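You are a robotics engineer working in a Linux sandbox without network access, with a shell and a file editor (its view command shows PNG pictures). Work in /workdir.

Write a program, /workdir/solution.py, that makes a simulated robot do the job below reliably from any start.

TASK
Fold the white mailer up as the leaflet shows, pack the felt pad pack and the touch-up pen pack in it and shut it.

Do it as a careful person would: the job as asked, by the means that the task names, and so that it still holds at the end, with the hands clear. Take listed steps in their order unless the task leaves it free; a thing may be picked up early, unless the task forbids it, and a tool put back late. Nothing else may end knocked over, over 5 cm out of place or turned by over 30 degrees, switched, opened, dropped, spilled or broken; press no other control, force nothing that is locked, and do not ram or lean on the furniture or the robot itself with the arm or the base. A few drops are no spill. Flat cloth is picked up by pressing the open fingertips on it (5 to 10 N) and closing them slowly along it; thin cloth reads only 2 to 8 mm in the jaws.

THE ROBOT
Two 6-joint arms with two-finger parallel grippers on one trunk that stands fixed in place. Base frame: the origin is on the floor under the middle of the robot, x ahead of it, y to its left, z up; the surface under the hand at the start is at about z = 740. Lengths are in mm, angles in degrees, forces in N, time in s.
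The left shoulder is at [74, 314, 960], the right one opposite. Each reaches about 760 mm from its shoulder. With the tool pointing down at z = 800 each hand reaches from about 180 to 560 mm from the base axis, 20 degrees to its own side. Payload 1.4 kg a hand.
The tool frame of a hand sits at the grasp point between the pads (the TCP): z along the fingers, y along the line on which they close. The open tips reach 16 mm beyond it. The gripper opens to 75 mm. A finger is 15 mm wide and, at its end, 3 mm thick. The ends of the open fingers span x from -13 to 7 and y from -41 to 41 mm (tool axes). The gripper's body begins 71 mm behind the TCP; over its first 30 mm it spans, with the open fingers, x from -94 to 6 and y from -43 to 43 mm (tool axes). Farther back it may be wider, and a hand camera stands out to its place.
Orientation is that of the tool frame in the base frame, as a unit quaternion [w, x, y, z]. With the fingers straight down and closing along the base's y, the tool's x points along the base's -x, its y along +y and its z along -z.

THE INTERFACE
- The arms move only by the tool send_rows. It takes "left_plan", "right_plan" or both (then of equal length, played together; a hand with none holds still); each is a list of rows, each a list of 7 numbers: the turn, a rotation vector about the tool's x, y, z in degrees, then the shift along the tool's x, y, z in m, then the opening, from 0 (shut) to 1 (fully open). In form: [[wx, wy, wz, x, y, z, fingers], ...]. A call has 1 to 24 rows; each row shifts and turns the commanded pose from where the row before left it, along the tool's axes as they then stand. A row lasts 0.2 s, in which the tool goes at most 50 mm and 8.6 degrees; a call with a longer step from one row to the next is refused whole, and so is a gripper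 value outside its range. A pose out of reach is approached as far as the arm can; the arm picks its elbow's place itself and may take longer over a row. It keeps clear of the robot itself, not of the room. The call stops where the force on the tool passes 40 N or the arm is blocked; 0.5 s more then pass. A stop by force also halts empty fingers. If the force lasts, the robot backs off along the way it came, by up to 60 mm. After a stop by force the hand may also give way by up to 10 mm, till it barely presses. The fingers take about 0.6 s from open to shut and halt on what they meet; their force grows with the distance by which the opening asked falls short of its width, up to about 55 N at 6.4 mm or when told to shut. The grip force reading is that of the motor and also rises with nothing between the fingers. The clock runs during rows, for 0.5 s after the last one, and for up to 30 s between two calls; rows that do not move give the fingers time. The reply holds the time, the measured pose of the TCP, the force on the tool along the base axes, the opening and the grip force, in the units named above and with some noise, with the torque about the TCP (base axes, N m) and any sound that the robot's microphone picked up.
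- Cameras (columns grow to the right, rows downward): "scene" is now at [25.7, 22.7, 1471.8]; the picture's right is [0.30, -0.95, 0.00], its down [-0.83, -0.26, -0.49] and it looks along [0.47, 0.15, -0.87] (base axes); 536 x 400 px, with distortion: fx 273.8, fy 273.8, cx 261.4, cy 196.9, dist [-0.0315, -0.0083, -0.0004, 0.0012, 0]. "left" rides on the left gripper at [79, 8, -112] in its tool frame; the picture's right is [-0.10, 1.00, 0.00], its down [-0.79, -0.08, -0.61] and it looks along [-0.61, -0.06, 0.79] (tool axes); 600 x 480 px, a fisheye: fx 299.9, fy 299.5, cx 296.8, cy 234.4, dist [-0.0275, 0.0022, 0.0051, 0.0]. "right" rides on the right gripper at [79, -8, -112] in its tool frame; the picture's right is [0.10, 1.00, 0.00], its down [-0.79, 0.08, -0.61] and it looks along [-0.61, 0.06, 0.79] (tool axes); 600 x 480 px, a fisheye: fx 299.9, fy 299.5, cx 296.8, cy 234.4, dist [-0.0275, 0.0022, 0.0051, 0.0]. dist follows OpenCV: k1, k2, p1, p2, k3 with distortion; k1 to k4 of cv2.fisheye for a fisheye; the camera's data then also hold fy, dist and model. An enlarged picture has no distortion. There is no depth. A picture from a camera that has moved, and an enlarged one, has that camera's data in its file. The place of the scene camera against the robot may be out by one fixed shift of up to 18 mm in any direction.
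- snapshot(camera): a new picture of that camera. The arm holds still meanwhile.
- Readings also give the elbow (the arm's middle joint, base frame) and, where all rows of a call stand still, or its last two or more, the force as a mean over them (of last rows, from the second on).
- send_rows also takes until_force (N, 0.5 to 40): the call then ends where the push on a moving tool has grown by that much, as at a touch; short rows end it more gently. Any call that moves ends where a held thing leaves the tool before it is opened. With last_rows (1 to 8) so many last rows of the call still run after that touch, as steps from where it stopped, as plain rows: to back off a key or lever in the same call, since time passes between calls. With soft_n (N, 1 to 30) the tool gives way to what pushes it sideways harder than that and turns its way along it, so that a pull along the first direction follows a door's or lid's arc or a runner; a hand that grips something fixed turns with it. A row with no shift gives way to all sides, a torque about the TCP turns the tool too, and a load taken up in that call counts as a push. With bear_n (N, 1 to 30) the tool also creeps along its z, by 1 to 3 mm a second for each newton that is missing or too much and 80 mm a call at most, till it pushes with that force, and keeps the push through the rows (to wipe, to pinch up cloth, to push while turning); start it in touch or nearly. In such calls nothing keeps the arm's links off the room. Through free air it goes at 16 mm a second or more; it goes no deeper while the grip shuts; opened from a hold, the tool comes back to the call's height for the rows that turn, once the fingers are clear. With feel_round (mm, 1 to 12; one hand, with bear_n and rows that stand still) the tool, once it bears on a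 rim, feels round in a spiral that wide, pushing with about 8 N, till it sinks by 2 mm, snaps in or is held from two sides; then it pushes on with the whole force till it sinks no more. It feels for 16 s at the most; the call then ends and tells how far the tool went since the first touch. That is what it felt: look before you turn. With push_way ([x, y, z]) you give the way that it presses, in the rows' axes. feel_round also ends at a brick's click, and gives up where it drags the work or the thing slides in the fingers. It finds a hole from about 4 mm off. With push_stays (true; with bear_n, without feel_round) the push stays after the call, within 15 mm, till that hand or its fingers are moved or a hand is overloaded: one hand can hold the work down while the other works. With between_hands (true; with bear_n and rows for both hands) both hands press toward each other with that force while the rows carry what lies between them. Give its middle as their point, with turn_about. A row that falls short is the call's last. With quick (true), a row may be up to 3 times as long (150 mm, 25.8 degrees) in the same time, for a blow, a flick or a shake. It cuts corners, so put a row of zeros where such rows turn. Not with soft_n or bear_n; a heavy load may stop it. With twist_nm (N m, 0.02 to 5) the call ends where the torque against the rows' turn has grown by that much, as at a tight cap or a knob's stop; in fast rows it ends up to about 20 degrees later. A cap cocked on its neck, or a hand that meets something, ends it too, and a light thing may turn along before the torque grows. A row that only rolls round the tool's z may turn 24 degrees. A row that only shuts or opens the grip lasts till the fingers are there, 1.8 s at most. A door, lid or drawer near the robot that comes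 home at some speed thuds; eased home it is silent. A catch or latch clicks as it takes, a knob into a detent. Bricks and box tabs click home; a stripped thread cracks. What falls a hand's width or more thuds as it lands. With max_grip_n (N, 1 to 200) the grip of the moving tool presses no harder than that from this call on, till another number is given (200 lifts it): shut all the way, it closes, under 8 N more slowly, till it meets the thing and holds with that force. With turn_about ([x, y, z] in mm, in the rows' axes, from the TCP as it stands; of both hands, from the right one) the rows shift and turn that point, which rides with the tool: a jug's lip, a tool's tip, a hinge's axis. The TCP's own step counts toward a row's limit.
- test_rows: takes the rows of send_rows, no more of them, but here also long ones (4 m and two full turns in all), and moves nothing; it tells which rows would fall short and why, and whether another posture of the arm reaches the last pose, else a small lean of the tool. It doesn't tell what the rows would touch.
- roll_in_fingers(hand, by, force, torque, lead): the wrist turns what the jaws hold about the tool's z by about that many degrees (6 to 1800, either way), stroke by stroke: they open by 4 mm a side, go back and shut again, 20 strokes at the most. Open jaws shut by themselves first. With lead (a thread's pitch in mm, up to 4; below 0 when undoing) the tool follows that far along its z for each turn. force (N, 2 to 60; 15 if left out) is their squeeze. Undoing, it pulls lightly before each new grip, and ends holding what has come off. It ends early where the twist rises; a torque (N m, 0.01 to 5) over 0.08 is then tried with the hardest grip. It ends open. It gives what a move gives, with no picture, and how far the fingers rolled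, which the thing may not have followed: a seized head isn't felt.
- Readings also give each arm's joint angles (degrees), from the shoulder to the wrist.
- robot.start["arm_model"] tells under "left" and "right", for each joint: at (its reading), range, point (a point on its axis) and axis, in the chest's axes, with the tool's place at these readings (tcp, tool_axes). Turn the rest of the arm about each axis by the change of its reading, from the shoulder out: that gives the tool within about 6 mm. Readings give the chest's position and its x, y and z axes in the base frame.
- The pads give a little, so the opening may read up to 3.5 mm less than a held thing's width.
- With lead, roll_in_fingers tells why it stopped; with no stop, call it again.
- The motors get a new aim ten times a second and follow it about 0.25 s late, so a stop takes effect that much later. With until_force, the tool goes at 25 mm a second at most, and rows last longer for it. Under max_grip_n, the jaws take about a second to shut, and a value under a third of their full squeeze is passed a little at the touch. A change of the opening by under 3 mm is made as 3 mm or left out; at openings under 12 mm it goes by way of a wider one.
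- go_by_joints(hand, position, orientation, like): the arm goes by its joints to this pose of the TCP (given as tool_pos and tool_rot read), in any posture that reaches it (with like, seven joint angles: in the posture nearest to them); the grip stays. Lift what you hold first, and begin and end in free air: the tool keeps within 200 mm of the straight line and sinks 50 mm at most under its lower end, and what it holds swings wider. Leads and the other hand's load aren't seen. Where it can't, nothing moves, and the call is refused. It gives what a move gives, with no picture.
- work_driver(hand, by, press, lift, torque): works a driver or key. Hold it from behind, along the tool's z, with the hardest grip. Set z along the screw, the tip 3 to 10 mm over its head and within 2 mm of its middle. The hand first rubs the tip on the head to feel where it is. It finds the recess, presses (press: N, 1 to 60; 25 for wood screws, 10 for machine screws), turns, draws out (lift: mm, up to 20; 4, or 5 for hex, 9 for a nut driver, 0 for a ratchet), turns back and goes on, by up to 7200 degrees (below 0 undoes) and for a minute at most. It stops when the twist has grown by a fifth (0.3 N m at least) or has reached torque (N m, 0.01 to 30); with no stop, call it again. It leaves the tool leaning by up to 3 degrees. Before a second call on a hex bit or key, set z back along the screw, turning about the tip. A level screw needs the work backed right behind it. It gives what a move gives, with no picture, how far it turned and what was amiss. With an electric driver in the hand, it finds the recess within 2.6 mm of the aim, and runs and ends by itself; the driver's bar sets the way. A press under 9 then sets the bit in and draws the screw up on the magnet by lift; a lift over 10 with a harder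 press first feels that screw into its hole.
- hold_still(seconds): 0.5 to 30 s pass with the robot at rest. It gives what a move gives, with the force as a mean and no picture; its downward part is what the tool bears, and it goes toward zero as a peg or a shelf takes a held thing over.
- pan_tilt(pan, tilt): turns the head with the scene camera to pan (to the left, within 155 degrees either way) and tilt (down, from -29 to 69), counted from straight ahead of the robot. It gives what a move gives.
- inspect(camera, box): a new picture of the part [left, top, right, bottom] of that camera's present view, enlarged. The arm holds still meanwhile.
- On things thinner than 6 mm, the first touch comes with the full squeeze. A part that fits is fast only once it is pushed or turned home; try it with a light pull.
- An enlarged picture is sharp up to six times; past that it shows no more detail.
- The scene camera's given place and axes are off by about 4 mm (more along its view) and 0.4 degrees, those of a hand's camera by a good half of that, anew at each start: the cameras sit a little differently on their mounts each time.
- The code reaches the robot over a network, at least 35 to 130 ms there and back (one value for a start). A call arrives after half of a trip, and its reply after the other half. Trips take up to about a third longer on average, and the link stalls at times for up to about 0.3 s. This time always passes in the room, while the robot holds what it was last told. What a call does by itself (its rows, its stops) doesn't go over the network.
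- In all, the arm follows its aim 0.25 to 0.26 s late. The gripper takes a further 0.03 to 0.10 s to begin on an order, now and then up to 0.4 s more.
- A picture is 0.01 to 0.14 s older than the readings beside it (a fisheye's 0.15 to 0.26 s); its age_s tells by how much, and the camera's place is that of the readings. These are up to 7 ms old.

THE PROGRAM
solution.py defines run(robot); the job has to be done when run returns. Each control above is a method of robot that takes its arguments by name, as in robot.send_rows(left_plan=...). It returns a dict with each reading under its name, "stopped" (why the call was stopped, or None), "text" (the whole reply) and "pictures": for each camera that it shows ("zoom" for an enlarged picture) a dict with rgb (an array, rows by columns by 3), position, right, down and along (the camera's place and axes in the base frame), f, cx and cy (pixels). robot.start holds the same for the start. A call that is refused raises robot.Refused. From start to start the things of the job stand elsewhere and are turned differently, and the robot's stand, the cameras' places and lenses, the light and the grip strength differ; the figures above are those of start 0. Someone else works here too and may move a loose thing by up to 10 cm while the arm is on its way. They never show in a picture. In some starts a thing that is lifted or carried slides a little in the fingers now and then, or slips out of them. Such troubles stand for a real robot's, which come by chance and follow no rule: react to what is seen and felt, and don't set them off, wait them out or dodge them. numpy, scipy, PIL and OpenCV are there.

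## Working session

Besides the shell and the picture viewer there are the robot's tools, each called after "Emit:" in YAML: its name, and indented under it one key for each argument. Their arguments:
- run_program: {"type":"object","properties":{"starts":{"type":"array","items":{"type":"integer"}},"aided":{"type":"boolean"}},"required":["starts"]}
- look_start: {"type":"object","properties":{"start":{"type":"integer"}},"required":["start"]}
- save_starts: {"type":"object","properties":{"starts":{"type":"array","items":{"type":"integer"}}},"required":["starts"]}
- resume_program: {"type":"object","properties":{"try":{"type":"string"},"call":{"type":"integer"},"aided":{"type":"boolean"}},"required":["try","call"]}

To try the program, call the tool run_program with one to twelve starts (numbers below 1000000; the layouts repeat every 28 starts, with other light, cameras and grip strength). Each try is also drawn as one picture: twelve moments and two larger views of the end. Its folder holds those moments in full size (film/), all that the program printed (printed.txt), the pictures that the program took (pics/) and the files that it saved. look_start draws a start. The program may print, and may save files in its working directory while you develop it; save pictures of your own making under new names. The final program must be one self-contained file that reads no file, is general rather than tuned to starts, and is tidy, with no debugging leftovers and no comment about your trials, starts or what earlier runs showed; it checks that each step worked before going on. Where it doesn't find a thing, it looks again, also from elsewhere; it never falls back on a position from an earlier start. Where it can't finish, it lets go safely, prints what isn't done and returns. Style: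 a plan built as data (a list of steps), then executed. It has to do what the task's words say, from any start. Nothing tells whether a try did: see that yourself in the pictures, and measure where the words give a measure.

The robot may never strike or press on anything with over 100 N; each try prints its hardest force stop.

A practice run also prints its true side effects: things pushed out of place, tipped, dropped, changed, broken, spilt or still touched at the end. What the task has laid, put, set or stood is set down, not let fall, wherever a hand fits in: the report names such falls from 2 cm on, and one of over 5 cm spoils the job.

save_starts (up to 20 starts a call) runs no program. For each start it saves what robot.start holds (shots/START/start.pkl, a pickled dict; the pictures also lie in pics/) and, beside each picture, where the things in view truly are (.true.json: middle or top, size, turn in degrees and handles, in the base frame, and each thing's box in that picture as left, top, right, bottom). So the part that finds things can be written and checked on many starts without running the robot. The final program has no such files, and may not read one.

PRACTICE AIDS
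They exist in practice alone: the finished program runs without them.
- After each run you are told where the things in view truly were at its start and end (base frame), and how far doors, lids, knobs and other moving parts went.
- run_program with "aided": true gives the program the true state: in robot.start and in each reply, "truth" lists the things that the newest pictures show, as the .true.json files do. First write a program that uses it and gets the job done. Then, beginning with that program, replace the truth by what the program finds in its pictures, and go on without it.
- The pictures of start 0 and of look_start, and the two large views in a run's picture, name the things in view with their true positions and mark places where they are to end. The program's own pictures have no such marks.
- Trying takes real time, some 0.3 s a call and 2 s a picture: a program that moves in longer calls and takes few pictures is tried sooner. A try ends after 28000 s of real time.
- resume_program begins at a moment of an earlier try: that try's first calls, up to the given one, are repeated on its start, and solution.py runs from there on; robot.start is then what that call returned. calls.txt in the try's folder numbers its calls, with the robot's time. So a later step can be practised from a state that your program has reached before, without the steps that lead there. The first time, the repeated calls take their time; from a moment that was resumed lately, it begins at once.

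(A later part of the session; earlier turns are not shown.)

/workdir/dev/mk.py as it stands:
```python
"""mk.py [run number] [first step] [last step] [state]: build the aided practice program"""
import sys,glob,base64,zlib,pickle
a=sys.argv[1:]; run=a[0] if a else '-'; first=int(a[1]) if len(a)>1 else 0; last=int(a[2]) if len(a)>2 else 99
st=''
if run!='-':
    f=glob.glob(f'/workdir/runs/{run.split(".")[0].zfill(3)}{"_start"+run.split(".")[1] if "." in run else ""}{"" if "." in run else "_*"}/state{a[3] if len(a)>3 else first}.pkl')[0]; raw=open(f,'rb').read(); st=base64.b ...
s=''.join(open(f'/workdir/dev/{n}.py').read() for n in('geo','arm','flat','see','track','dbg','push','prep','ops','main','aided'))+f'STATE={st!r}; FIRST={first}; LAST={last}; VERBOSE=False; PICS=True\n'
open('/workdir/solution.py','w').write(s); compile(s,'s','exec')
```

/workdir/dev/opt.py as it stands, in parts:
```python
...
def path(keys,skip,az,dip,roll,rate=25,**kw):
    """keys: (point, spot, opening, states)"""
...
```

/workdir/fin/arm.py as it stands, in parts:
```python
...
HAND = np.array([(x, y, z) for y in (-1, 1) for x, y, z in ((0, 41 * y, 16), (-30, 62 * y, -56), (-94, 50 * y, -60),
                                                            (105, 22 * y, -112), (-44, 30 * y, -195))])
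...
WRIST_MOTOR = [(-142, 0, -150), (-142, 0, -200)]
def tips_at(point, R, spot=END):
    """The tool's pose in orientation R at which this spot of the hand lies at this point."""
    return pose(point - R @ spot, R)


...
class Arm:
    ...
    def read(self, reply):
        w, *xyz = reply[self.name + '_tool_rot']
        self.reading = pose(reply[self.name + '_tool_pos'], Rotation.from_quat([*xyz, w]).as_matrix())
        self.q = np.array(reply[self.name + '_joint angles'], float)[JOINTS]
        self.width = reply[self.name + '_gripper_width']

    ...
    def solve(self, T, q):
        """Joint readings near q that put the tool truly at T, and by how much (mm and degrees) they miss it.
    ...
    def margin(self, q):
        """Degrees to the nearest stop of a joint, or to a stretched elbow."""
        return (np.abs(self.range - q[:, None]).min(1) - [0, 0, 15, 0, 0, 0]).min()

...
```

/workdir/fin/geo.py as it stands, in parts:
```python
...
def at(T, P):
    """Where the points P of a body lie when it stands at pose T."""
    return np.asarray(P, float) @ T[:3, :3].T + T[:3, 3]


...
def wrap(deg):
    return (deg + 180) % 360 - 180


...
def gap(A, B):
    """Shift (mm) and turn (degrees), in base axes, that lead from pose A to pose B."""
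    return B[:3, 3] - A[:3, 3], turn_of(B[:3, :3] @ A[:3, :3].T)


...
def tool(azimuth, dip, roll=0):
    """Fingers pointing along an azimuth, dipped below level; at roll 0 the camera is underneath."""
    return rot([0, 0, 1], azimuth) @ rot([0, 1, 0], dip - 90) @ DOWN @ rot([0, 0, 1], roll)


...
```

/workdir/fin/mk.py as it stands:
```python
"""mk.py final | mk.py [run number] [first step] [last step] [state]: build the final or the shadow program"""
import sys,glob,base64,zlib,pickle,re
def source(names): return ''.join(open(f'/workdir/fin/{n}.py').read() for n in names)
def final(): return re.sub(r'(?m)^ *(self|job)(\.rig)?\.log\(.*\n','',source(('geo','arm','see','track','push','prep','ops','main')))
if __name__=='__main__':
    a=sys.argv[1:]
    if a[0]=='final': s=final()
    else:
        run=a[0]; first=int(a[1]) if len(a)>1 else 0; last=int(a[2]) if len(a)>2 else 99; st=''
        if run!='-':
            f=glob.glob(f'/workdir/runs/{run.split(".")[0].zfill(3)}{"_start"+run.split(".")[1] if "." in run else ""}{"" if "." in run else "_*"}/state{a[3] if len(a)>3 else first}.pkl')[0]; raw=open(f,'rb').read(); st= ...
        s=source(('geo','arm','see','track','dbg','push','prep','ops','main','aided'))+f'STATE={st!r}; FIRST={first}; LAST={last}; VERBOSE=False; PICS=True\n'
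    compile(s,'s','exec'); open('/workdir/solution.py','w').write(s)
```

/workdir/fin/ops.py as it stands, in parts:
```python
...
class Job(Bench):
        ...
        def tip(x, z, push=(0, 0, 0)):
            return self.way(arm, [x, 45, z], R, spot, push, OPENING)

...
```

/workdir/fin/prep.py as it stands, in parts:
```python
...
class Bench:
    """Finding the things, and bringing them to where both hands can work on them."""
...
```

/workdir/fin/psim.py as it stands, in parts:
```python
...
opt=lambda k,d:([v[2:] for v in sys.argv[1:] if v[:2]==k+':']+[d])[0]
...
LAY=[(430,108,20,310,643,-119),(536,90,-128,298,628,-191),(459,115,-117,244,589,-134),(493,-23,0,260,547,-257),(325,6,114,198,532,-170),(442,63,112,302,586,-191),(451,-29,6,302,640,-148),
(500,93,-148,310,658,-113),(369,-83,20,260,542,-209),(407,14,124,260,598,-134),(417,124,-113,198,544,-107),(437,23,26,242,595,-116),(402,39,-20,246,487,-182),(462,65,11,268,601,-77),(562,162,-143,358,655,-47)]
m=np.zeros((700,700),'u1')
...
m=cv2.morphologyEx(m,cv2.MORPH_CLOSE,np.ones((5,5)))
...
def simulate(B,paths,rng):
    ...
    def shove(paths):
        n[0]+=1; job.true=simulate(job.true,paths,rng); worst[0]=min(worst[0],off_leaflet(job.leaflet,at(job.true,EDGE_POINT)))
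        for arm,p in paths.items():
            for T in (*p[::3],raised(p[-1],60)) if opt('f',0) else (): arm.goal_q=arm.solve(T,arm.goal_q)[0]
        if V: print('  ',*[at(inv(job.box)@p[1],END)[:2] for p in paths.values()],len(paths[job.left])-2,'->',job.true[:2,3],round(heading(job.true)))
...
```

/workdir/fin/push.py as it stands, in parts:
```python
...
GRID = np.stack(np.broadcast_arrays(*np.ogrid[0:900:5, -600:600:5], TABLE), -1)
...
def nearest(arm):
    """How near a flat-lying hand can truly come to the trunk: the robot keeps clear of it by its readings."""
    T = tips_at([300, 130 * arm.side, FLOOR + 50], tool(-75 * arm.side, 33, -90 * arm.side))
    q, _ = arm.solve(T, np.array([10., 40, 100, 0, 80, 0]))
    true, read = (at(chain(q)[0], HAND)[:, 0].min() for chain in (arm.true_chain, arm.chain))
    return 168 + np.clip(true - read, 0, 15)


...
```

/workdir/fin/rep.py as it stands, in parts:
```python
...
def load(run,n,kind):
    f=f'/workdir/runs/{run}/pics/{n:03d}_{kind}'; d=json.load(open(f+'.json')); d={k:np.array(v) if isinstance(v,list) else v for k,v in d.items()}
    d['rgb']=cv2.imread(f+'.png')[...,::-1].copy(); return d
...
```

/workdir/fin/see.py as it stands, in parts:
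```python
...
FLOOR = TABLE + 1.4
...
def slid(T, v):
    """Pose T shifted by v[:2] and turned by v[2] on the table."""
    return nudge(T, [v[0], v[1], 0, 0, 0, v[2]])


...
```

View /tmp/m.png

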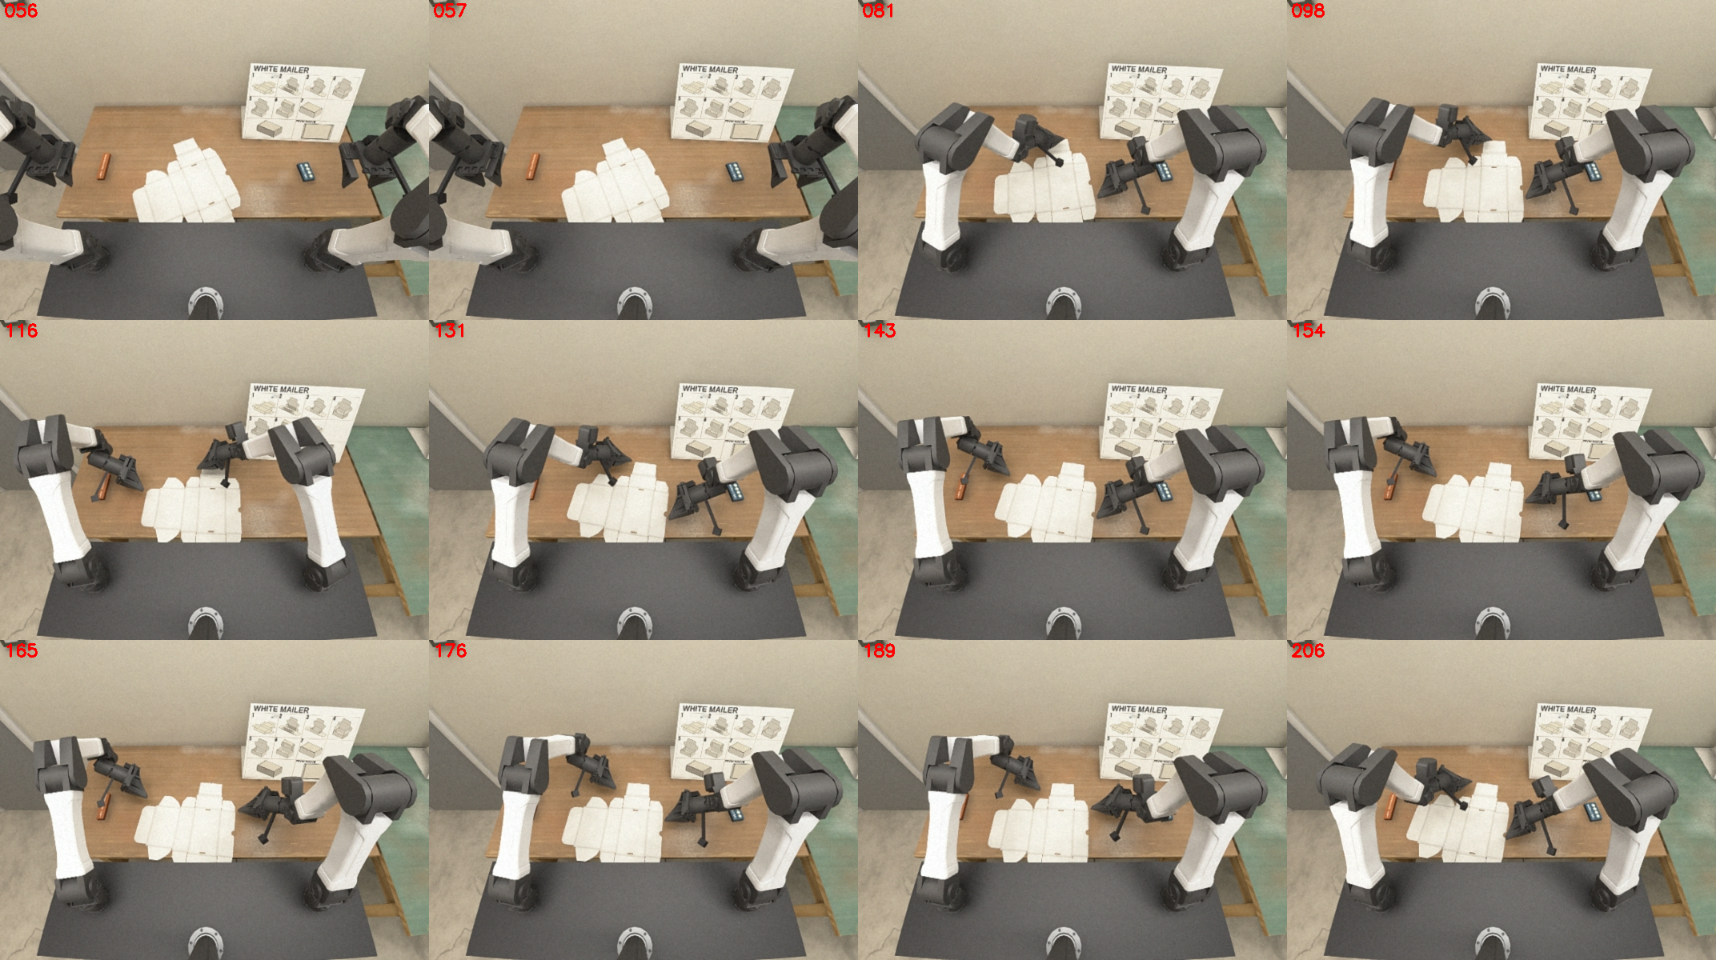

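```bash
cd /workdir/fin; export OMP_NUM_THREADS=1 OPENBLAS_NUM_THREADS=1; sed -n 1,140p arm.py; sed -i 's/(562,162,-143,358,655,-47)\]/(562,162,-143,358,655,-47),(339,27,114,214,550,-146),(425,119,-112,206,556,-113)]/' psim.py
for n in 0 15; do timeout 250 python psim.py 0 1 l:15 v:1 "r:168 + np.clip(true - read, 0, 15)=>168 + $n" "r:        if best[1] is None:=>        print(_, round(best[0]), end='');
        if best[1] is None:" | head -14; done
```

```text
# ---------------------------------------------------------------- the arms
JOINTS = [0, 1, 3, 4, 5, 6]
TIP = 16.0
END = (0, 0, TIP)
OPENING = 75.0
# In the tool frame: marks on the open fingertips, the outermost points of the hand, the wrist and its motor.
TIP_MARKS = np.array([[5.2, -39.4, 14.3], [5.2, 39.4, 14.3]])
HAND = np.array([(x, y, z) for y in (-1, 1) for x, y, z in ((0, 41 * y, 16), (-30, 62 * y, -56), (-94, 50 * y, -60),
                                                            (105, 22 * y, -112), (-44, 30 * y, -195))])
WRIST = (-44, 0, -166)
WRIST_MOTOR = [(-142, 0, -150), (-142, 0, -200)]


def tips_at(point, R, spot=END):
    """The tool's pose in orientation R at which this spot of the hand lies at this point."""
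    return pose(point - R @ spot, R)


class Trouble(Exception):
    """A step did not work."""


class Arm:
    """One arm: its joints, what was last commanded, and how its true pose differs from its readings."""
    # Joint offsets, sag per N m, and the shift of the arm's foot: expected values and spreads.
    USUAL = np.array([0, 0, 0, 0, 0, 0, .08, .5, 1, 0, 0, 0])
    SPREAD = np.array([1.5, 2.5, 3, 4, 3, 3, .1, .3, .7, 9, 9, 7])
    STIFFNESS = np.array([4, 6, 3.7, .3, .28, .15])  # N m per degree

    def __init__(self, name, start):
        model = start['arm_model'][name]
        self.name, self.side = name, 1 if name == 'left' else -1
        self.chest = pose(start['chest position'])
        self.zero, self.range, self.points, self.axes = (
            np.array(model[key], float)[JOINTS] for key in ('at', 'range', 'point', 'axis'))
        self.axes = unit(self.axes)
        self.home = pose(model['tcp'], Rotation.from_matrix(np.array(model['tool_axes']).T).as_matrix())
        self.errors = self.USUAL.copy()
        self.sightings = []
        self.read(start)
        self.local_q, self.local = self.q, np.zeros(6)
        self.mount = inv(self.reading) @ camera_pose(start['pictures'][name])
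        self.grip, self.astray = self.width, False
        self.let_be()

    def let_be(self):
        """Take the present readings as what is commanded."""
        self.command, self.goal_q, self.push = self.reading, self.q, np.zeros(3)

    def read(self, reply):
        w, *xyz = reply[self.name + '_tool_rot']
        self.reading = pose(reply[self.name + '_tool_pos'], Rotation.from_quat([*xyz, w]).as_matrix())
        self.q = np.array(reply[self.name + '_joint angles'], float)[JOINTS]
        self.width = reply[self.name + '_gripper_width']

    def chain(self, q):
        """Tool pose, and each joint's axis and point, at the joint angles q."""
        T, axes, points = self.chest, [], []
        for angle, point, axis in zip(q - self.zero, self.points, self.axes):
            axes.append(T[:3, :3] @ axis)
            points.append(at(T, point))
            T = T @ hinge(point, axis, angle)
        return T @ self.home, np.array(axes), np.array(points)

    def true_chain(self, q, errors=None):
        """The same as they truly stand, with the joints' offsets and their sag under the arm's weight."""
        near = np.exp(-np.sum(((q - self.local_q) / [25, 25, 40, 40, 40, 70]) ** 2)) if errors is None else 0
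        errors = self.errors if errors is None else errors
        T, axes, points = self.chain(q)
        centres = np.r_[(points[1:4] + points[2:5]) / 2, points[5:], [at(T, [-44, 0, -85])]]
        weights = np.array([11.8, 8.8, 4.4, 3.9, 6.9])
        q = q + errors[:6]
        for j in (1, 2, 3):
            lever = weights[j - 1:] @ (centres[j - 1:] - points[j]) / 1000
            q[j] += errors[5 + j] * (lever[0] * axes[j, 1] - lever[1] * axes[j, 0])
        T, axes, points = self.chain(q)
        return nudge(pose(errors[9:]) @ T, self.local * near), axes, points + errors[9:]

    def truly(self, q, reading, errors=None):
        """The true pose of the tool that goes with these readings."""
        return self.true_chain(q, errors)[0] @ inv(self.chain(q)[0]) @ reading

    @property
    def now(self):
        return self.truly(self.q, self.reading)

    @property
    def goal(self):
        return self.true_chain(self.goal_q)[0]

    def give(self, q, push):
        """How far the soft joints must be commanded beyond q for the fingertips to exert this force."""
        T, axes, points = self.chain(q)
        return np.cross(axes, at(T, [0, 0, TIP]) - points) @ push / 1000 / self.STIFFNESS

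    def solve(self, T, q):
        """Joint readings near q that put the tool truly at T, and by how much (mm and degrees) they miss it.
        At the end of its reach the hand leans, rather than that the fingertips fall short."""
        low, high = self.range[:, 0] + [2, 2, 24, 2, 8, 2], self.range[:, 1] - 2
        for _ in range(25):
            here, axes, points = self.true_chain(q)
            d, w = at(T, END) - at(here, END), gap(here, T)[1]
            J, free = np.r_[np.radians(np.cross(axes, at(here, END) - points)).T, axes.T * .5], np.ones(6, bool)
            for _ in range(2):
                step = np.linalg.solve((J * free).T @ (J * free) + .005 * np.eye(6), (J * free).T @ np.r_[d, w * .5])
                free &= np.where(step < 0, q > low, q < high)
            if np.abs(step).max() < .01:
                break
            q = np.clip(q + step * min(1, 20 / np.abs(step).max()), low, high)
        return q, np.linalg.norm(np.r_[d, w])

    def postures(self, poses):
        """Joint readings that take the tool through these poses, as far as they are within reach."""
        q, miss = self.solve(poses[0], np.array([10., 40, 100, 0, 80, 0]))
        if miss > .5:
            q = np.r_[q[:5], -.8 * q[5]]
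        for T in poses:
            q, miss = self.solve(T, q)
            if miss > .5:
                return
            yield q

    def margin(self, q):
        """Degrees to the nearest stop of a joint, or to a stretched elbow."""
        return (np.abs(self.range - q[:, None]).min(1) - [0, 0, 15, 0, 0, 0]).min()

    def learn(self, camera, weight=1.0):
        """Take in where the hand's camera truly stood at the present readings."""
        self.sightings.append((self.q, self.reading, camera @ inv(self.mount), weight))

        def misfit(x):
            rows = [(x - self.USUAL) / self.SPREAD]
            for q, reading, seen, w in self.sightings:
                d, t = gap(self.truly(q, reading, x), seen)
                rows.append(np.r_[d / .9, t / .3] * w)
            return np.concatenate(rows)
        self.errors = least_squares(misfit, self.errors, x_scale=self.SPREAD, loss='soft_l1', f_scale=2,
                                    max_nfev=6).x
[339.  27.] 114 place [434.  20.] edge 214 leaflet [ 550. -146.]
4 3   [  51. -185.] [-111.   30.] 12 -> [313.   2.] 74
3 3   [228.  83.] [-112.  -30.] 11 -> [339.  -4.] 42
2 6   [141. 128.] [-115.  -30.] 16 -> [420.  -5.] 5
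1 5   [-115.  -30.] [ -77. -140.] 3 -> [431.  15.] 1
0:4 | mean 4.0
[339.  27.] 114 place [434.  20.] edge 214 leaflet [ 550. -146.]
18 5   [  51. -185.] [-111.   30.] 11 -> [321. -16.] 81
7 1   [228. -83.] [-112.   30.] 2 -> [323.  -1.] 79
8 2   [228.  83.] [-112.  -30.] 12 -> [351.  -7.] 45
6 1   [141. 128.] [-115.  -30.] 14 -> [405. -14.] 8
2 3   [-54. 185.] [  77. -142.] 5 -> [422.  17.] -1
1 3   [-115.  -72.] [ -77. -138.] 2 -> [434.  21.] -1
0:6 | mean 6.0
```

```bash
cd /workdir/fin; export OMP_NUM_THREADS=1 OPENBLAS_NUM_THREADS=1; cat > /tmp/sw.py <<'EOF'
import sys,pickle; sys.path.insert(0,'/workdir/fin'); import mk; exec(mk.final()); np.set_printoptions(precision=0,suppress=True,linewidth=170)
class Robot: start=pickle.load(open('/workdir/shots/6/start.pkl','rb'))
job=Bench(Robot); arm=job.left; print(arm.range.T)
def show(x,y,az,h=50):
    R=tool(-az,33,-90); T=tips_at([x,y,FLOOR+1+h],R); q,miss=arm.solve(T,np.array([10.,40,100,0,80,0]))
    u,v,_=np.array([x,y,0])+R@[-44,0,-182]-arm.points[0]; sw=wrap(np.degrees(np.arctan2(R[1,2],R[0,2])-np.arctan2(v,u)))
    print((x,y,az,h),'reach %.0f swing %.0f miss %.1f'%(np.hypot(u,v),sw,miss),q,'handx %.0f'%at(T,HAND)[:,0].min(),'motor',at(T,WRIST_MOTOR)[:,0])
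for az in(60,80,100): show(423,280,az); show(423,280,az,0)
for az in(100,110,120,130):
    for x,y in((230,100),(260,100),(290,100),(260,0),(260,180),(260,260),(400,100)): show(x,y,az)
EOF
python /tmp/sw.py; cat /tmp/tb90.txt; echo; cat /tmp/tb130.txt
```

```text
[[-148.  -88.    2.  -88.    2. -118.]
 [ 173.  118.  175.   88.  178.  118.]]
(423, 280, 60, 50) reach 351 swing -82 miss 0.0 [-23.  38. 116.  11.  34.  14.] handx 272 motor [476. 455.]
(423, 280, 60, 0) reach 351 swing -82 miss 0.0 [-23.  47. 116.   3.  34.  14.] handx 272 motor [476. 455.]
(423, 280, 80, 50) reach 404 swing -100 miss 0.0 [-20.  51.  89.  52.  34. -18.] handx 299 motor [539. 531.]
(423, 280, 80, 0) reach 404 swing -100 miss 0.0 [-20.  59.  88.  46.  34. -18.] handx 299 motor [539. 531.]
(423, 280, 100, 50) reach 450 swing -116 miss 0.0 [-16.  66.  60.  85.  41. -42.] handx 336 motor [587. 594.]
(423, 280, 100, 0) reach 450 swing -116 miss 0.0 [-16.  73.  58.  80.  41. -42.] handx 336 motor [587. 594.]
(230, 100, 100, 50) reach 247 swing -87 miss 0.0 [ 13.  26. 142.   5.  33.   6.] handx 143 motor [394. 401.]
(260, 100, 100, 50) reach 276 swing -88 miss 0.0 [ 12.  30. 134.  11.  33.   3.] handx 173 motor [424. 431.]
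(290, 100, 100, 50) reach 305 swing -89 miss 0.0 [ 11.  34. 126.  17.  33.   1.] handx 203 motor [454. 461.]
(260, 0, 100, 50) reach 312 swing -70 miss 0.0 [ 30.  32. 132. -15.  38.  34.] handx 173 motor [424. 431.]
(260, 180, 100, 50) reach 271 swing -105 miss 0.0 [ -5.  34. 127.  39.  36. -26.] handx 173 motor [424. 431.]
(260, 260, 100, 50) reach 289 swing -121 miss 0.0 [-21.  41. 118.  59.  44. -48.] handx 173 motor [424. 431.]
(400, 100, 100, 50) reach 414 swing -92 miss 0.0 [ 8. 50. 91. 40. 33. -4.] handx 313 motor [564. 571.]
(230, 100, 110, 50) reach 273 swing -95 miss 0.0 [ 15.  31. 131.  23.  33.  -9.] handx 164 motor [411. 425.]
(260, 100, 110, 50) reach 302 swing -96 miss 0.0 [ 14.  35. 123.  30.  34. -12.] handx 194 motor [441. 455.]
(290, 100, 110, 50) reach 331 swing -98 miss 0.0 [ 12.  39. 114.  36.  34. -14.] handx 224 motor [471. 485.]
(260, 0, 110, 50) reach 340 swing -80 miss 0.0 [ 30.  36. 121.   5.  34.  18.] handx 194 motor [441. 455.]
(260, 180, 110, 50) reach 294 swing -112 miss 0.0 [ -2.  39. 119.  51.  39. -36.] handx 194 motor [441. 455.]
(260, 260, 110, 50) reach 307 swing -127 miss 0.0 [-17.  44. 111.  67.  48. -54.] handx 194 motor [441. 455.]
(400, 100, 110, 50) reach 439 swing -101 miss 0.0 [  9.  58.  75.  60.  34. -19.] handx 334 motor [581. 595.]
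(230, 100, 120, 50) reach 298 swing -102 miss 0.0 [ 17.  37. 121.  39.  35. -22.] handx 187 motor [423. 444.]
(260, 100, 120, 50) reach 327 swing -104 miss 0.0 [ 16.  41. 112.  46.  36. -25.] handx 217 motor [453. 474.]
(290, 100, 120, 50) reach 356 swing -105 miss 0.0 [ 15.  45. 102.  53.  36. -27.] handx 247 motor [483. 504.]
(260, 0, 120, 50) reach 367 swing -89 miss 0.0 [ 31.  42. 108.  26.  33.   2.] handx 217 motor [453. 474.]
(260, 180, 120, 50) reach 315 swing -118 miss 0.0 [  2.  43. 111.  61.  42. -45.] handx 217 motor [453. 474.]
(260, 260, 120, 50) reach 322 swing -133 miss 0.0 [-13.  47. 105.  73.  52. -59.] handx 217 motor [453. 474.]
(400, 100, 120, 50) reach 463 swing -109 miss 0.0 [ 11.  67.  57.  80.  37. -32.] handx 357 motor [593. 614.]
(230, 100, 130, 50) reach 322 swing -110 miss 0.0 [ 20.  42. 111.  53.  38. -34.] handx 211 motor [428. 455.]
(260, 100, 130, 50) reach 350 swing -111 miss 0.0 [ 18.  46. 102.  60.  39. -36.] handx 241 motor [458. 485.]
(290, 100, 130, 50) reach 379 swing -113 miss 0.0 [ 17.  51.  92.  66.  39. -38.] handx 271 motor [488. 515.]
(260, 0, 130, 50) reach 393 swing -98 miss 0.0 [ 32.  48.  94.  46.  34. -14.] handx 241 motor [458. 485.]
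(260, 180, 130, 50) reach 333 swing -125 miss 0.0 [  5.  47. 103.  70.  46. -52.] handx 241 motor [458. 485.]
(260, 260, 130, 50) reach 335 swing -138 miss 0.0 [ -8.  50. 100.  78.  56. -64.] handx 241 motor [458. 485.]
(400, 100, 130, 50) reach 485 swing -117 miss 4.6 [ 13.  70.  50.  86.  41. -38.] handx 381 motor [598. 625.]
```

```bash
cd /workdir/fin; export OMP_NUM_THREADS=1 OPENBLAS_NUM_THREADS=1; ls ../runs/139_start88/pics/*.png | xargs -n1 basename | tr '\n' ' ' | sed 's/.png//g' | cut -c250-1100; echo; sed -n 140,268p arm.py; grep -h "stroke\|blank" ../runs/12[1-4]_start60/log.txt | cut -c1-120 | head -40
```

```text
 058_zoom 062_left 063_right 081_scene 082_zoom 085_left 086_right 098_scene 099_zoom 105_left 106_right 116_scene 117_zoom 122_left 123_right 131_scene 132_zoom 137_left 138_right 143_scene 144_zoom 147_left 148_right 154_scene 155_zoom 158_left 159_right 165_scene 166_zoom 169_left 170_right 176_scene 177_zoom 181_left 182_right 189_scene 190_zoom 194_left 195_right 206_scene 207_zoom 210_left 211_right 216_scene 217_zoom 221_left 222_right 227_scene 228_zoom 231_left 232_right 237_scene 238_zoom 241_left 242_right 248_scene 249_zoom 252_left 253_right 259_scene 260_zoom 264_left 265_right 271_scene 272_zoom 275_left 276_right 284_scene 285_zoom 290_left 291_right 296_scene 297_zoom 300_left 301_right 307_scene 308_zoom 311_left 312_right 317_scene 318_zoom 322_left 323_right 328_scene 329_zoom 332_left 333_right 338_scene 339_zoom 342_l

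                                    max_nfev=6).x
        self.local_q = self.q
        self.local = .8 * np.concatenate(gap(self.truly(self.q, self.reading, self.errors), self.sightings[-1][2]))


class Rig:
    """Both arms, moved along waypoints given as true poses."""

    def __init__(self, robot):
        self.robot = robot
        self.arms = {name: Arm(name, robot.start) for name in HANDS}
        self.left, self.right = self.arms['left'], self.arms['right']
        self.reply, self.heard = robot.start, set()

    def call(self, control, **arguments):
        self.reply = getattr(self.robot, control)(**arguments)
        self.heard.update(re.findall(r'\w+', self.reply.get('heard', '')))
        if 'left_tool_pos' in self.reply:
            for arm in self.arms.values():
                arm.read(self.reply)
        return self.reply

    def move(self, paths, speed=20.0, spin=6.0, rest=0, **options):
        """paths: for each moving arm a list of waypoints. A waypoint is a pose, an opening in mm, a force in N
        (as a list) that the fingertips are to exert, a tuple of these, or None. Tells why it stopped, if it did."""
        track = {arm: [(arm.goal, arm.grip, arm.push)] for arm in paths}
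        for k in range(max(map(len, paths.values()))):
            ends, n = {}, 1
            for arm, path in paths.items():
                T, grip, push = before = track[arm][-1]
                item = path[k] if k < len(path) else None
                for part in item if isinstance(item, tuple) else (item,):
                    if isinstance(part, np.ndarray):
                        T = part
                    elif isinstance(part, list):
                        push = np.array(part, float)
                    elif isinstance(part, (int, float)):
                        grip = part
                ends[arm] = T, grip, push
                d, w = gap(before[0], T)
                n = max(n, np.linalg.norm(d) / speed, np.linalg.norm(w) / spin, abs(grip - before[1]) / 25,
                        np.linalg.norm(push - before[2]) / 5)
            n = int(np.ceil(n - 1e-3))
            for arm in paths:
                (A, a, f), (B, b, g) = track[arm][-1], ends[arm]
                track[arm] += [(blend(A, B, t), a + (b - a) * t, f + (g - f) * t) for t in np.arange(1, n + 1) / n]
        plans = {}
        for arm, steps in track.items():
            q, plans[arm] = arm.goal_q, []
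            for T, grip, push in steps[1:] + steps[-1:] * rest:
                q, miss = arm.solve(T, q)
                if miss > 16:
                    raise Trouble(f'the {arm.name} arm does not reach {T[:3, 3].round()}')
                plans[arm].append((q, grip, push))
        return self.play(plans, **options)

    def travel(self, routes, **options):
        """Go through free air by the joints, which never runs into their stops.
        routes: for each moving arm a list of joint readings."""
        plans = {}
        for arm, route in routes.items():
            corners = np.array([arm.goal_q, *route])
            rows = np.r_[0, np.abs(np.diff(corners, axis=0) / [3, 3, 3.5, 5, 5, 6]).max(1).cumsum()]
            plans[arm] = corners, rows
        n = int(max(rows[-1] for _, rows in plans.values())) + 1
        stopped = self.play({arm: [(np.array(along(rows[-1] * k / n, rows, *corners.T)), arm.grip, np.zeros(3))
                                   for k in range(1, n + 1)] for arm, (corners, rows) in plans.items()}, **options)
        for arm in routes:
            self.anchor(arm)
        return stopped

    def settle(self):
        """Wait till the arms are at rest."""
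        for _ in range(4):
            before = {arm: arm.q for arm in self.arms.values()}
            if all(np.abs(arm.goal_q - q).max() < 1.5 for arm, q in before.items()):
                return
            self.call('hold_still', seconds=.6)
            if all(np.abs(arm.q - q).max() < .15 for arm, q in before.items()):
                return

    def dwell(self, seconds):
        self.call('hold_still', seconds=min(seconds, 30))

    def snapshot(self, arm):
        self.settle()
        return self.call('snapshot', camera=arm.name)['pictures'][arm.name]

    def play(self, plans, carrying=False, **options):
        """Send lists of (joint readings, opening, force), one row each. Tells why it stopped, if it did."""
        while any(plans.values()):
            rows = {}
            for arm, plan in plans.items():
                rows[arm.name + '_plan'] = []
                for arm.goal_q, arm.grip, arm.push in plan[:24]:
                    T = arm.chain(arm.goal_q + arm.give(arm.goal_q, arm.push))[0]
                    d, w = gap(arm.command, T)
                    T = blend(arm.command, T, 1 / max(1, np.linalg.norm(d) / 49, np.linalg.norm(w) / 8.5))
                    step, arm.command = inv(arm.command) @ T, T
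                    row = [*turn_of(step[:3, :3]), *step[:3, 3] / 1000, np.clip(arm.grip / OPENING, 0, 1)]
                    rows[arm.name + '_plan'].append([float(v) for v in row])
            reply, done = self.call('send_rows', **rows, **options), 24
            stopped = reply['stopped']
            for arm in self.arms.values():
                short = next((reply[key] for key in reply if key.startswith(arm.name + ' hand out of reach')), None)
                far = short and np.linalg.norm(gap(arm.now, arm.goal)[0]) > 20
                if reply['stopped'] or far or short and not arm.push.any():
                    arm.let_be()
                if reply['stopped'] or short:
                    arm.astray = True
                if far:
                    stopped = short
            if stopped:
                if carrying or 'left the tool' not in stopped:
                    return stopped
                done = min(int(re.search(r'row (\d+)', stopped).group(1)), min(map(len, plans.values())) - 1)
            plans = {arm: plan[done:] for arm, plan in plans.items()}
        return None

    def anchor(self, arm):
        """Stops and rows that fall short, even by too little to be told of, shift the commanded pose.
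        In free air, name it anew."""
        shift, turn = map(np.linalg.norm, gap(arm.command, arm.reading))
        if arm.astray or shift > 2.5 or turn > 1:
            x, y, z, w = Rotation.from_matrix(arm.command[:3, :3]).as_quat()
            with contextlib.suppress(self.robot.Refused):
                self.call('go_by_joints', hand=arm.name, position=arm.command[:3, 3].tolist(), orientation=[w, x, y, z],
                          like=np.insert(arm.q, 2, 0).tolist())
                arm.astray = False
  blank [335.1  28.8] 113.9
  blank [335.2  28.8] 113.9
  blank [335.2  28.8] 113.9
  67 stroke 14 of 14: @335,-8,742 y103 | l[-115 -131   -1]w0 r[-107  138    0]w0
  blank [335.5   4.3] 103.2
  85 stroke 10 of 10: @327,-16,742 y90 | l[ -60 -160    2]w0 r[-94 109   0]w0
  blank [327.3  -4.4] 89.8
  95 stroke 2 of 2: @323,-13,742 y92 | l[ 181 -129   -1]w0 r[-106  -31    0]w0
  blank [322.9  -1.1] 91.9
  109 stroke 6 of 6: @313,-8,742 y76 | l[   1 -179    2]w0 r[-90  74   0]w0
  blank [313.5   3.9] 76.0
  131 stroke 13 of 13: @351,-25,742 y44 | l[234 -94   0]w0 r[-112    6   -1]w0
  blank [351.1 -13.2] 44.5
  154 stroke 14 of 14: @386,-17,742 y33 | l[222 -18   1]w0 r[-80   0   0]w0
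  blank [385.6  -4.7] 33.4
  174 stroke 12 of 12: @434,13,742 y19 | l[276 -65   0]w0 r[-48  56   1]w0
  blank [432.8  24.6] 19.1
  193 stroke 7 of 7: @431,23,742 y10 | l[239  -3   1]w0 r[-114 -106    0]w0
  blank [430.   35.1] 9.9
  206 stroke 5 of 5: @436,19,742 y6 | l[189  87   1]w0 r[-107   36    0]w0
  blank [435.6  31.1] 5.7
  217 stroke 3 of 3: @439,14,742 y3 | l[177 110   1]w0 r[ -64 -188    0]w0
  blank [438.   25.6] 3.0
  227 stroke 2 of 2: @440,11,742 y1 | l[172 123   1]w0 r[-117   74   -1]w0
  blank [438.9  22.5] 1.1
  blank [438.9  22.5] 1.1
```

```bash
cd /workdir/fin; export OMP_NUM_THREADS=1 OPENBLAS_NUM_THREADS=1; N='r:168 + np.clip(true - read, 0, 15)=>183'
time (for m in .6 .9; do echo m $m; timeout 200 python psim.py 15 21 l:15 n:1 m:$m "$N";  timeout 200 python psim.py 15 21 l:15 n:1 m:$m "$N" 'r:(40, 60, 80, 100)=>(40, 60, 80, 100, 120)'; done); cat /tmp/tb90.txt; echo; cat /tmp/tb130.txt
```

```text
m .6
15:4 16:6 17:4 18:4 19:4 20:4 | mean 4.3
15:4 16:4 17:4 18:4 19:4 20:4 | mean 4.0
m .9
15:4 16:6 17:4 18:4 19:4 20:4 | mean 4.3
15:4 16:4 17:4 18:4 19:4 20:4 | mean 4.0

real	0m43.821s
user	0m25.998s
sys	0m2.551s
```

```bash
cd /workdir/fin; export OMP_NUM_THREADS=1 OPENBLAS_NUM_THREADS=1; N='r:168 + np.clip(true - read, 0, 15)=>183'
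python - <<'EOF'
s=open('psim.py').read()
s=s.replace("n[0]+=1; job.true=simulate(job.true,paths,rng);","n[0]+=1; old=job.true; job.true=simulate(job.true,paths,rng)\n        if opt('s',0): d,w=gap(old,job.true); f=rng.uniform(.3,1); job.true=slid(old,[d[0]*(f if d[0]>0 else 1)-rng.uniform(0,4),d[1]*rng.uniform(.3,1),w[2]*f])\n       ")
open('psim.py','w').write(s)
EOF
for p in 312,3,81 307,30,87 290,104,80 261,185,90; do echo $p; timeout 100 python psim.py 0 1 l:15 "$N" "x:job.true=on_table($p)" t:2 'r:(40, 60, 80, 100)=>(40, 60, 80, 100, 120)'; done
time (timeout 250 python psim.py 15 21 l:15 n:1 s:1 "$N";  timeout 200 python psim.py 15 21 l:15 n:1 s:1 "$N" 'r:(40, 60, 80, 100)=>(40, 60, 80, 100, 120)'); cat /tmp/tb90.txt; echo; cat /tmp/tb130.txt
```

```text
312,3,81
0:5 | mean 5.0
307,30,87
0:5FlieFlie | mean 5.0
290,104,80
0:3FlieFlie | mean 3.0
261,185,90
0:16FlieFlie | mean 16.0
15:8Flie 16:24Fdoe 17:24Fdoe 18:9Flie 19:6Flie 20:6 | mean 12.8
15:9 16:14Flie 17:24Fdoe 18:9 19:8 20:6 | mean 11.7
106_start35 581 27 [-0.7 -0.1  0.1] lid=64/53
106_start35 583 27 [-0.7 -0.5  0.1] lid=86/71

106_start35 579 27 [-0.9 -0.   0. ] tuck=97/125
106_start35 581 27 [-0.7 -0.1  0.1] lid=63/53
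106_start35 583 27 [-0.8 -0.3  0. ] lid=86/71
real	0m58.768s
user	0m37.492s
sys	0m1.601s
```

```bash
cd /workdir/fin; export OMP_NUM_THREADS=1 OPENBLAS_NUM_THREADS=1; cat > /tmp/sw2.py <<'EOF'
import sys,pickle; sys.path.insert(0,'/workdir/fin'); import mk; exec(mk.final()); np.set_printoptions(precision=0,suppress=True,linewidth=170)
class Robot: start=pickle.load(open('/workdir/shots/6/start.pkl','rb'))
job=Bench(Robot); arm=job.left
for sw in (25,0,-20,-40,-60,-80,-90,-100,-110,-120,-130,-140,-150):
    o=[]
    for r in range(170,600,10):
        R=tool(sw,33,-90); tip=arm.points[0]*[1,1,0]+[r,0,0]-R@[-44,0,-182]; m=[]
        for h in (0,60):
            T=tips_at([*tip[:2],FLOOR+1+h],R); q,miss=arm.solve(T,np.array([10.,40,100,0,80,0])); m.append(arm.margin(q) if miss<.5 else -1)
        o.append((r,min(m)))
    print(sw,[(t,(min(g),max(g)) if g else None) for t in(1,6,9) for g in [[r for r,m in o if m>t]]])
EOF
python /tmp/sw2.py; N='r:168 + np.clip(true - read, 0, 15)=>183'; python psim.py 0 1 l:15 "$N" "x:job.true=on_table(307,30,87)" v:1 'r:(40, 60, 80, 100)=>(40, 60, 80, 100, 120)' "r:        if best[1] is None:=>        print(_, round(min(best[0],999)), end='');
        if best[1] is None:"
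```

```text
25 [(1, (230, 580)), (6, (260, 580)), (9, (270, 580))]
0 [(1, (240, 580)), (6, (260, 580)), (9, (270, 580))]
-20 [(1, (240, 580)), (6, (260, 580)), (9, (270, 580))]
-40 [(1, (230, 580)), (6, (250, 580)), (9, (260, 580))]
-60 [(1, (220, 570)), (6, (240, 570)), (9, (250, 570))]
-80 [(1, (190, 550)), (6, (210, 550)), (9, (230, 540))]
-90 [(1, (170, 530)), (6, (200, 530)), (9, (210, 520))]
-100 [(1, (170, 510)), (6, (180, 500)), (9, (190, 500))]
-110 [(1, (170, 470)), (6, (170, 460)), (9, (180, 440))]
-120 [(1, (170, 430)), (6, (170, 410)), (9, (170, 390))]
-130 [(1, (170, 390)), (6, (170, 370)), (9, (170, 350))]
-140 [(1, (170, 370)), (6, (170, 340)), (9, (170, 320))]
-150 [(1, (170, 350)), (6, (170, 320)), (9, (170, 300))]
[307.  30.] 87 place [434.  20.] edge 214 leaflet [ 550. -146.]
187 219   [  51. -185.] [-113.   30.] 1 -> [305.  28.] 84
199 220   [  53. -185.] [-113.   30.] 11 -> [308. 102.] 64
10 232   [  51. -185.] [ -77. -142.] 7 -> [277.  89.] 43
3 227   [  52. -185.] [ -25. -218.] 1 -> [272.  89.] 40
1 9990:4Flie | mean 4.0
```

```bash
cd /workdir/fin; export OMP_NUM_THREADS=1 OPENBLAS_NUM_THREADS=1; python - <<'EOF'
import sys; sys.path.insert(0,'/tmp'); from ef import sub
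sub('push','(40, 60, 80, 100)])\n                      for arm in arms}','(40, 60, 80, 100, 120)])\n                      for arm in arms}') if False else None
sub('push','''        self.tools = {arm: np.array([tool(-azimuth * arm.side, 33, -90 * arm.side) for azimuth in (40, 60, 80, 100)])
                      for arm in arms}''','''        self.tools = {arm: np.array([tool(-azimuth * arm.side, 33, -90 * arm.side) for azimuth in range(40, 121, 20)])
                      for arm in arms}''')
sub('push','''        return ((reach > 250) & (reach < np.interp(swing, [-120, -60, -20], [455, 530, 555])) & (swing > -120)
                & (swing < 25) & (GRID[..., 0] > self.edge + 8) & (hand[..., 0].min(-1) > nearest(arm))''','''        farthest = np.interp(swing, [-150, -130, -110, -60, -20], [315, 365, 460, 530, 555], left=0)
        return ((reach > 250) & (reach < farthest) & (swing < 25)
                & (GRID[..., 0] > self.edge + 8) & (hand[..., 0].min(-1) > nearest(arm))''')
EOF
N='r:168 + np.clip(true - read, 0, 15)=>183'; P="r:        if best[1] is None:=>        print(_, round(min(best[0],999)), end=' ');
        if best[1] is None:"
for p in 307,30,87 290,104,80; do for r in 'r:reach > 250=>reach > 250' 'r:self.edge + 8)=>self.edge - 20)' 'r:reach > 250=>reach > 200' 'r:belly) > 24=>belly) > -99' 'r:self.edge - 60)=>self.edge - 20)' 'r:slant.real > -.2=>slant.real > -.45' 'r:hand) > 20=>hand) > -99' 'r:GRID[..., 0] - 65=>GRID[..., 0] - 0'; do echo -n "$p $r: "; timeout 100 python psim.py 0 1 l:15 "$N" "x:job.true=on_table($p)" "$r" "$P" | cut -c1-100; done; done
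```

```text
307,30,87 r:reach > 250=>reach > 250: 9 1 4 3 3 1 2 2 1 2 0:5 | mean 5.0
307,30,87 r:self.edge + 8)=>self.edge - 20): 9 1 4 3 3 1 2 2 1 2 0:5 | mean 5.0
307,30,87 r:reach > 250=>reach > 200: 9 1 4 3 3 1 2 2 1 2 0:5 | mean 5.0
307,30,87 r:belly) > 24=>belly) > -99: 4 3 3 4 2 3 1 5 0:4 | mean 4.0
307,30,87 r:self.edge - 60)=>self.edge - 20): 9 1 4 3 3 1 2 2 1 2 0:5 | mean 5.0
307,30,87 r:slant.real > -.2=>slant.real > -.45: 8 5 3 1 2 3 1 4 0:4 | mean 4.0
307,30,87 r:hand) > 20=>hand) > -99: 8 2 9 3 6 3 6 4 4 4 1 6 0:6 | mean 6.0
307,30,87 r:GRID[..., 0] - 65=>GRID[..., 0] - 0: 5 4 6 1 6 1 2 2 1 1 0:5 | mean 5.0
290,104,80 r:reach > 250=>reach > 250: 65 270 15 267 2 270 1 999 0:3Flie | mean 3.0
290,104,80 r:self.edge + 8)=>self.edge - 20): 65 270 15 267 2 270 1 999 0:3Flie | mean 3.0
290,104,80 r:reach > 250=>reach > 200: 65 270 15 267 2 270 1 999 0:3Flie | mean 3.0
290,104,80 r:belly) > 24=>belly) > -99: 17 2 10 4 5 1 4 1 5 3 2 2 1 2 0:7 | mean 7.0
290,104,80 r:self.edge - 60)=>self.edge - 20): 180 2 153 4 93 3 2 266 1 999 0:4Flie | mean 4.0
290,104,80 r:slant.real > -.2=>slant.real > -.45: 68 270 37 267 24 269 22 271 6 273 1 999 0:5Flie | mean 5.0
290,104,80 r:hand) > 20=>hand) > -99: 65 270 17 267 2 270 1 999 0:3Flie | mean 3.0
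290,104,80 r:GRID[..., 0] - 65=>GRID[..., 0] - 0: 30 285 2 299 2 293 2 286 2 283 5 276 4 279 2 280 2 275 1 999 0:9Flie | mean 9.0
```

```bash
cd /workdir/fin; export OMP_NUM_THREADS=1 OPENBLAS_NUM_THREADS=1; N='r:168 + np.clip(true - read, 0, 15)=>183'
time (timeout 250 python psim.py 15 31 l:15 n:1 s:1 t:3 "$N";  timeout 250 python psim.py 15 31 l:15 n:1 s:1 t:3 "$N" 'r:costs = cost + 1 + lengths / 30=>costs = cost + 1 + lengths / 30 + np.maximum(-offs[:, 0] - 120, 0) / 15'); cat /tmp/tb90.txt; echo; cat /tmp/tb130.txt
```

```text
15:8 16:68FdoeFdoeFlie 17:60FdoeFdoeFlie 18:9 19:7 20:7 21:6 22:7 23:9 24:14FlieFlieFlie 25:8 26:9 27:10 28:5 29:13 30:7 | mean 15.4
15:8 16:18FlieFlieFlie 17:13 18:14FlieFlieFlie 19:6 20:6 21:10 22:7 23:9 24:72FdoeFdoeFdoe 25:9 26:17FlieFlieFlie 27:8 28:5 29:14FlieFlieFlie 30:7 | mean 13.9
106_start35 581 27 [-0.7 -0.1  0.1] lid=64/53
106_start35 583 27 [-0.7 -0.5  0.1] lid=86/71

106_start35 579 27 [-0.9 -0.   0. ] tuck=97/125
106_start35 581 27 [-0.7 -0.1  0.1] lid=63/53
106_start35 583 27 [-0.8 -0.3  0. ] lid=86/71
real	2m55.222s
user	1m50.975s
sys	0m6.259s
```

```bash
cd /workdir; grep -B1 -A1 "drawn" runs/*/log.txt | cut -c1-170 | head -30; cd fin; export OMP_NUM_THREADS=1; N='r:168 + np.clip(true - read, 0, 15)=>183'; P="r:        if best[1] is None:=>        print(_, round(min(best[0],999)), end=' ');
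        if best[1] is None:"; python psim.py 24 25 l:15 n:1 s:1 v:1 "$N" "$P" | head -12;  python psim.py 16 17 l:15 n:1 s:1 v:1 "$N" "$P" | head -12
```

```text
runs/076_start10/log.txt-== 23 close_up ('left',) call 479 try 0
runs/076_start10/log.txt:  484 drawn: lfe=89 @455,80,741 | l[-20   9  26]w0
runs/076_start10/log.txt-  look [444.4  84.1] 2.4 front=89 back=89 lfe=89 lbe=89 lo=90 lt=81 li=99 rfe=90 rbe=90 ro=90 rt=81 ri=98
--
runs/077_start10/log.txt-== 23 close_up ('left',) call 479 try 0
runs/077_start10/log.txt:  484 drawn: @455,80,741 | l[-9  7 21]w0
runs/077_start10/log.txt-  look [444.1  84.7] 2.7 front=89 back=89 lfe=90 lbe=89 lo=90 lt=81 li=99 rfe=90 rbe=90 ro=90 rt=81 ri=98
--
runs/080_start10/log.txt-== 23 close_up ('left',) call 464 try 0
runs/080_start10/log.txt:  469 drawn: @459,81,741 y7 | l[-9 -9 20]w0
runs/080_start10/log.txt-  look [447.7  85.4] 6.2 front=89 back=89 lfe=89 lbe=89 lo=90 lt=82 li=97 rfe=89 rbe=89 ro=90 rt=80 ri=99
--
runs/081_start1/log.txt-== 7 push_front ('right', 'rear of floor', 152) call 429 try 0
runs/081_start1/log.txt:  431 drawn: front=59 @448,-3,741 | l[12 50 -1]w0
runs/081_start1/log.txt-  look [443.2  16.5] 2.3 front=59 back=38
--
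runs/081_start4/log.txt-  look [399.4  15.5] 18.2 front=84 back=86 lfe=-5 lbe=-9 rfe=-5 rbe=-9
runs/081_start4/log.txt:  324 drawn: back=83 @432,38,741 y19 | r[ -9 -22  -2]w0
runs/081_start4/log.txt-  look [420.6  26.2] 19.2 front=84 back=83 lfe=-5 lbe=-9 rfe=-5 rbe=-9
--
runs/092_start7/log.txt-== fold the right back ear in try 0 (15) call 402
runs/092_start7/log.txt:  404 drawn: @441,83,741 | l[-6 23  0]w1
runs/092_start7/log.txt-  405 look [443.9  79.7] -1.6 q0.90 front=72 back=74 rbe=-14 lw=3
--
runs/092_start8/log.txt-  278 look [445.5  11.7] -0.9 q0.92 front=88 back=87 rt=-2 ro=2
runs/092_start8/log.txt:  280 drawn: back=87 @439,22,741 | l[-6 24 -2]w0
runs/092_start8/log.txt-  281 look [439.1  15.9] -0.8 q0.92 front=88 back=85 lid=2 rt=-5 ri=2 ro=3
--
runs/092_start9/log.txt-  389 look [447.3  49.1] 0.7 q0.90 front=86 back=88
runs/092_start9/log.txt:  391 drawn: back=87 @440,71,741 | l[-6 21 -2]w0
[347.  13.] 119 place [434.  20.] edge 214 leaflet [ 550. -146.]
4 3    [  50. -185.] [-110.   72.] 14 -> [325. -25.] 100
4 5    [  52. -185.] [-112.   30.] 12 -> [304.  20.] 89
66 4    [  52. -185.] [-113.   30.] 9 -> [300.  55.] 84
109 5    [  53. -185.] [-113.   30.] 6 -> [298.  72.] 81
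91 2    [  52. -185.] [ -77. -143.] 1 -> [291.  70.] 79
115 4    [  77. -143.] [-112.  -30.] 1 -> [291.  72.] 79
122 4    [  53. -185.] [-114.   30.] 5 -> [290.  95.] 77
144 242    [  52. -185.] [-114.   30.] 1 -> [288.  97.] 76
84 5    [197. 107.] [ -51. -185.] 1 -> [288.  91.] 77
150 254    [  53. -185.] [-114.   30.] 6 -> [291. 118.] 72
45 259    [  77. -142.] [-111.  -72.] 1 -> [292. 124.] 73
[350.  -3.] 117 place [434.  20.] edge 214 leaflet [ 550. -146.]
4 4    [  50. -185.] [-112.   30.] 12 -> [323. -15.] 100
7 4    [  52. -185.] [-112.   72.] 5 -> [311. -30.] 90
20 5    [  52. -185.] [-113.   30.] 16 -> [312.  86.] 82
12 5    [197. 107.] [ -52. -185.] 1 -> [312.  83.] 83
6 3    [  52. -185.] [-113.   30.] 6 -> [303. 105.] 74
26 244    [  53. -185.] [-114.   30.] 3 -> [299. 119.] 73
11 255    [  53. -185.] [-114.   30.] 2 -> [295. 128.] 72
13 260    [  52. -185.] [-114.   30.] 1 -> [295. 129.] 71
17 264    [  77. -142.] [-113.  -30.] 1 -> [294. 132.] 71
2 299    [  51. -185.] [ -77. -142.] 1 -> [287. 131.] 70
10 295    [  77. -142.] [-111.  -72.] 1 -> [286. 133.] 71Exception ignored on flushing sys.stdout:
BrokenPipeError: [Errno 32] Broken pipe
Exception ignored on flushing sys.stdout:
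BrokenPipeError: [Errno 32] Broken pipe
```

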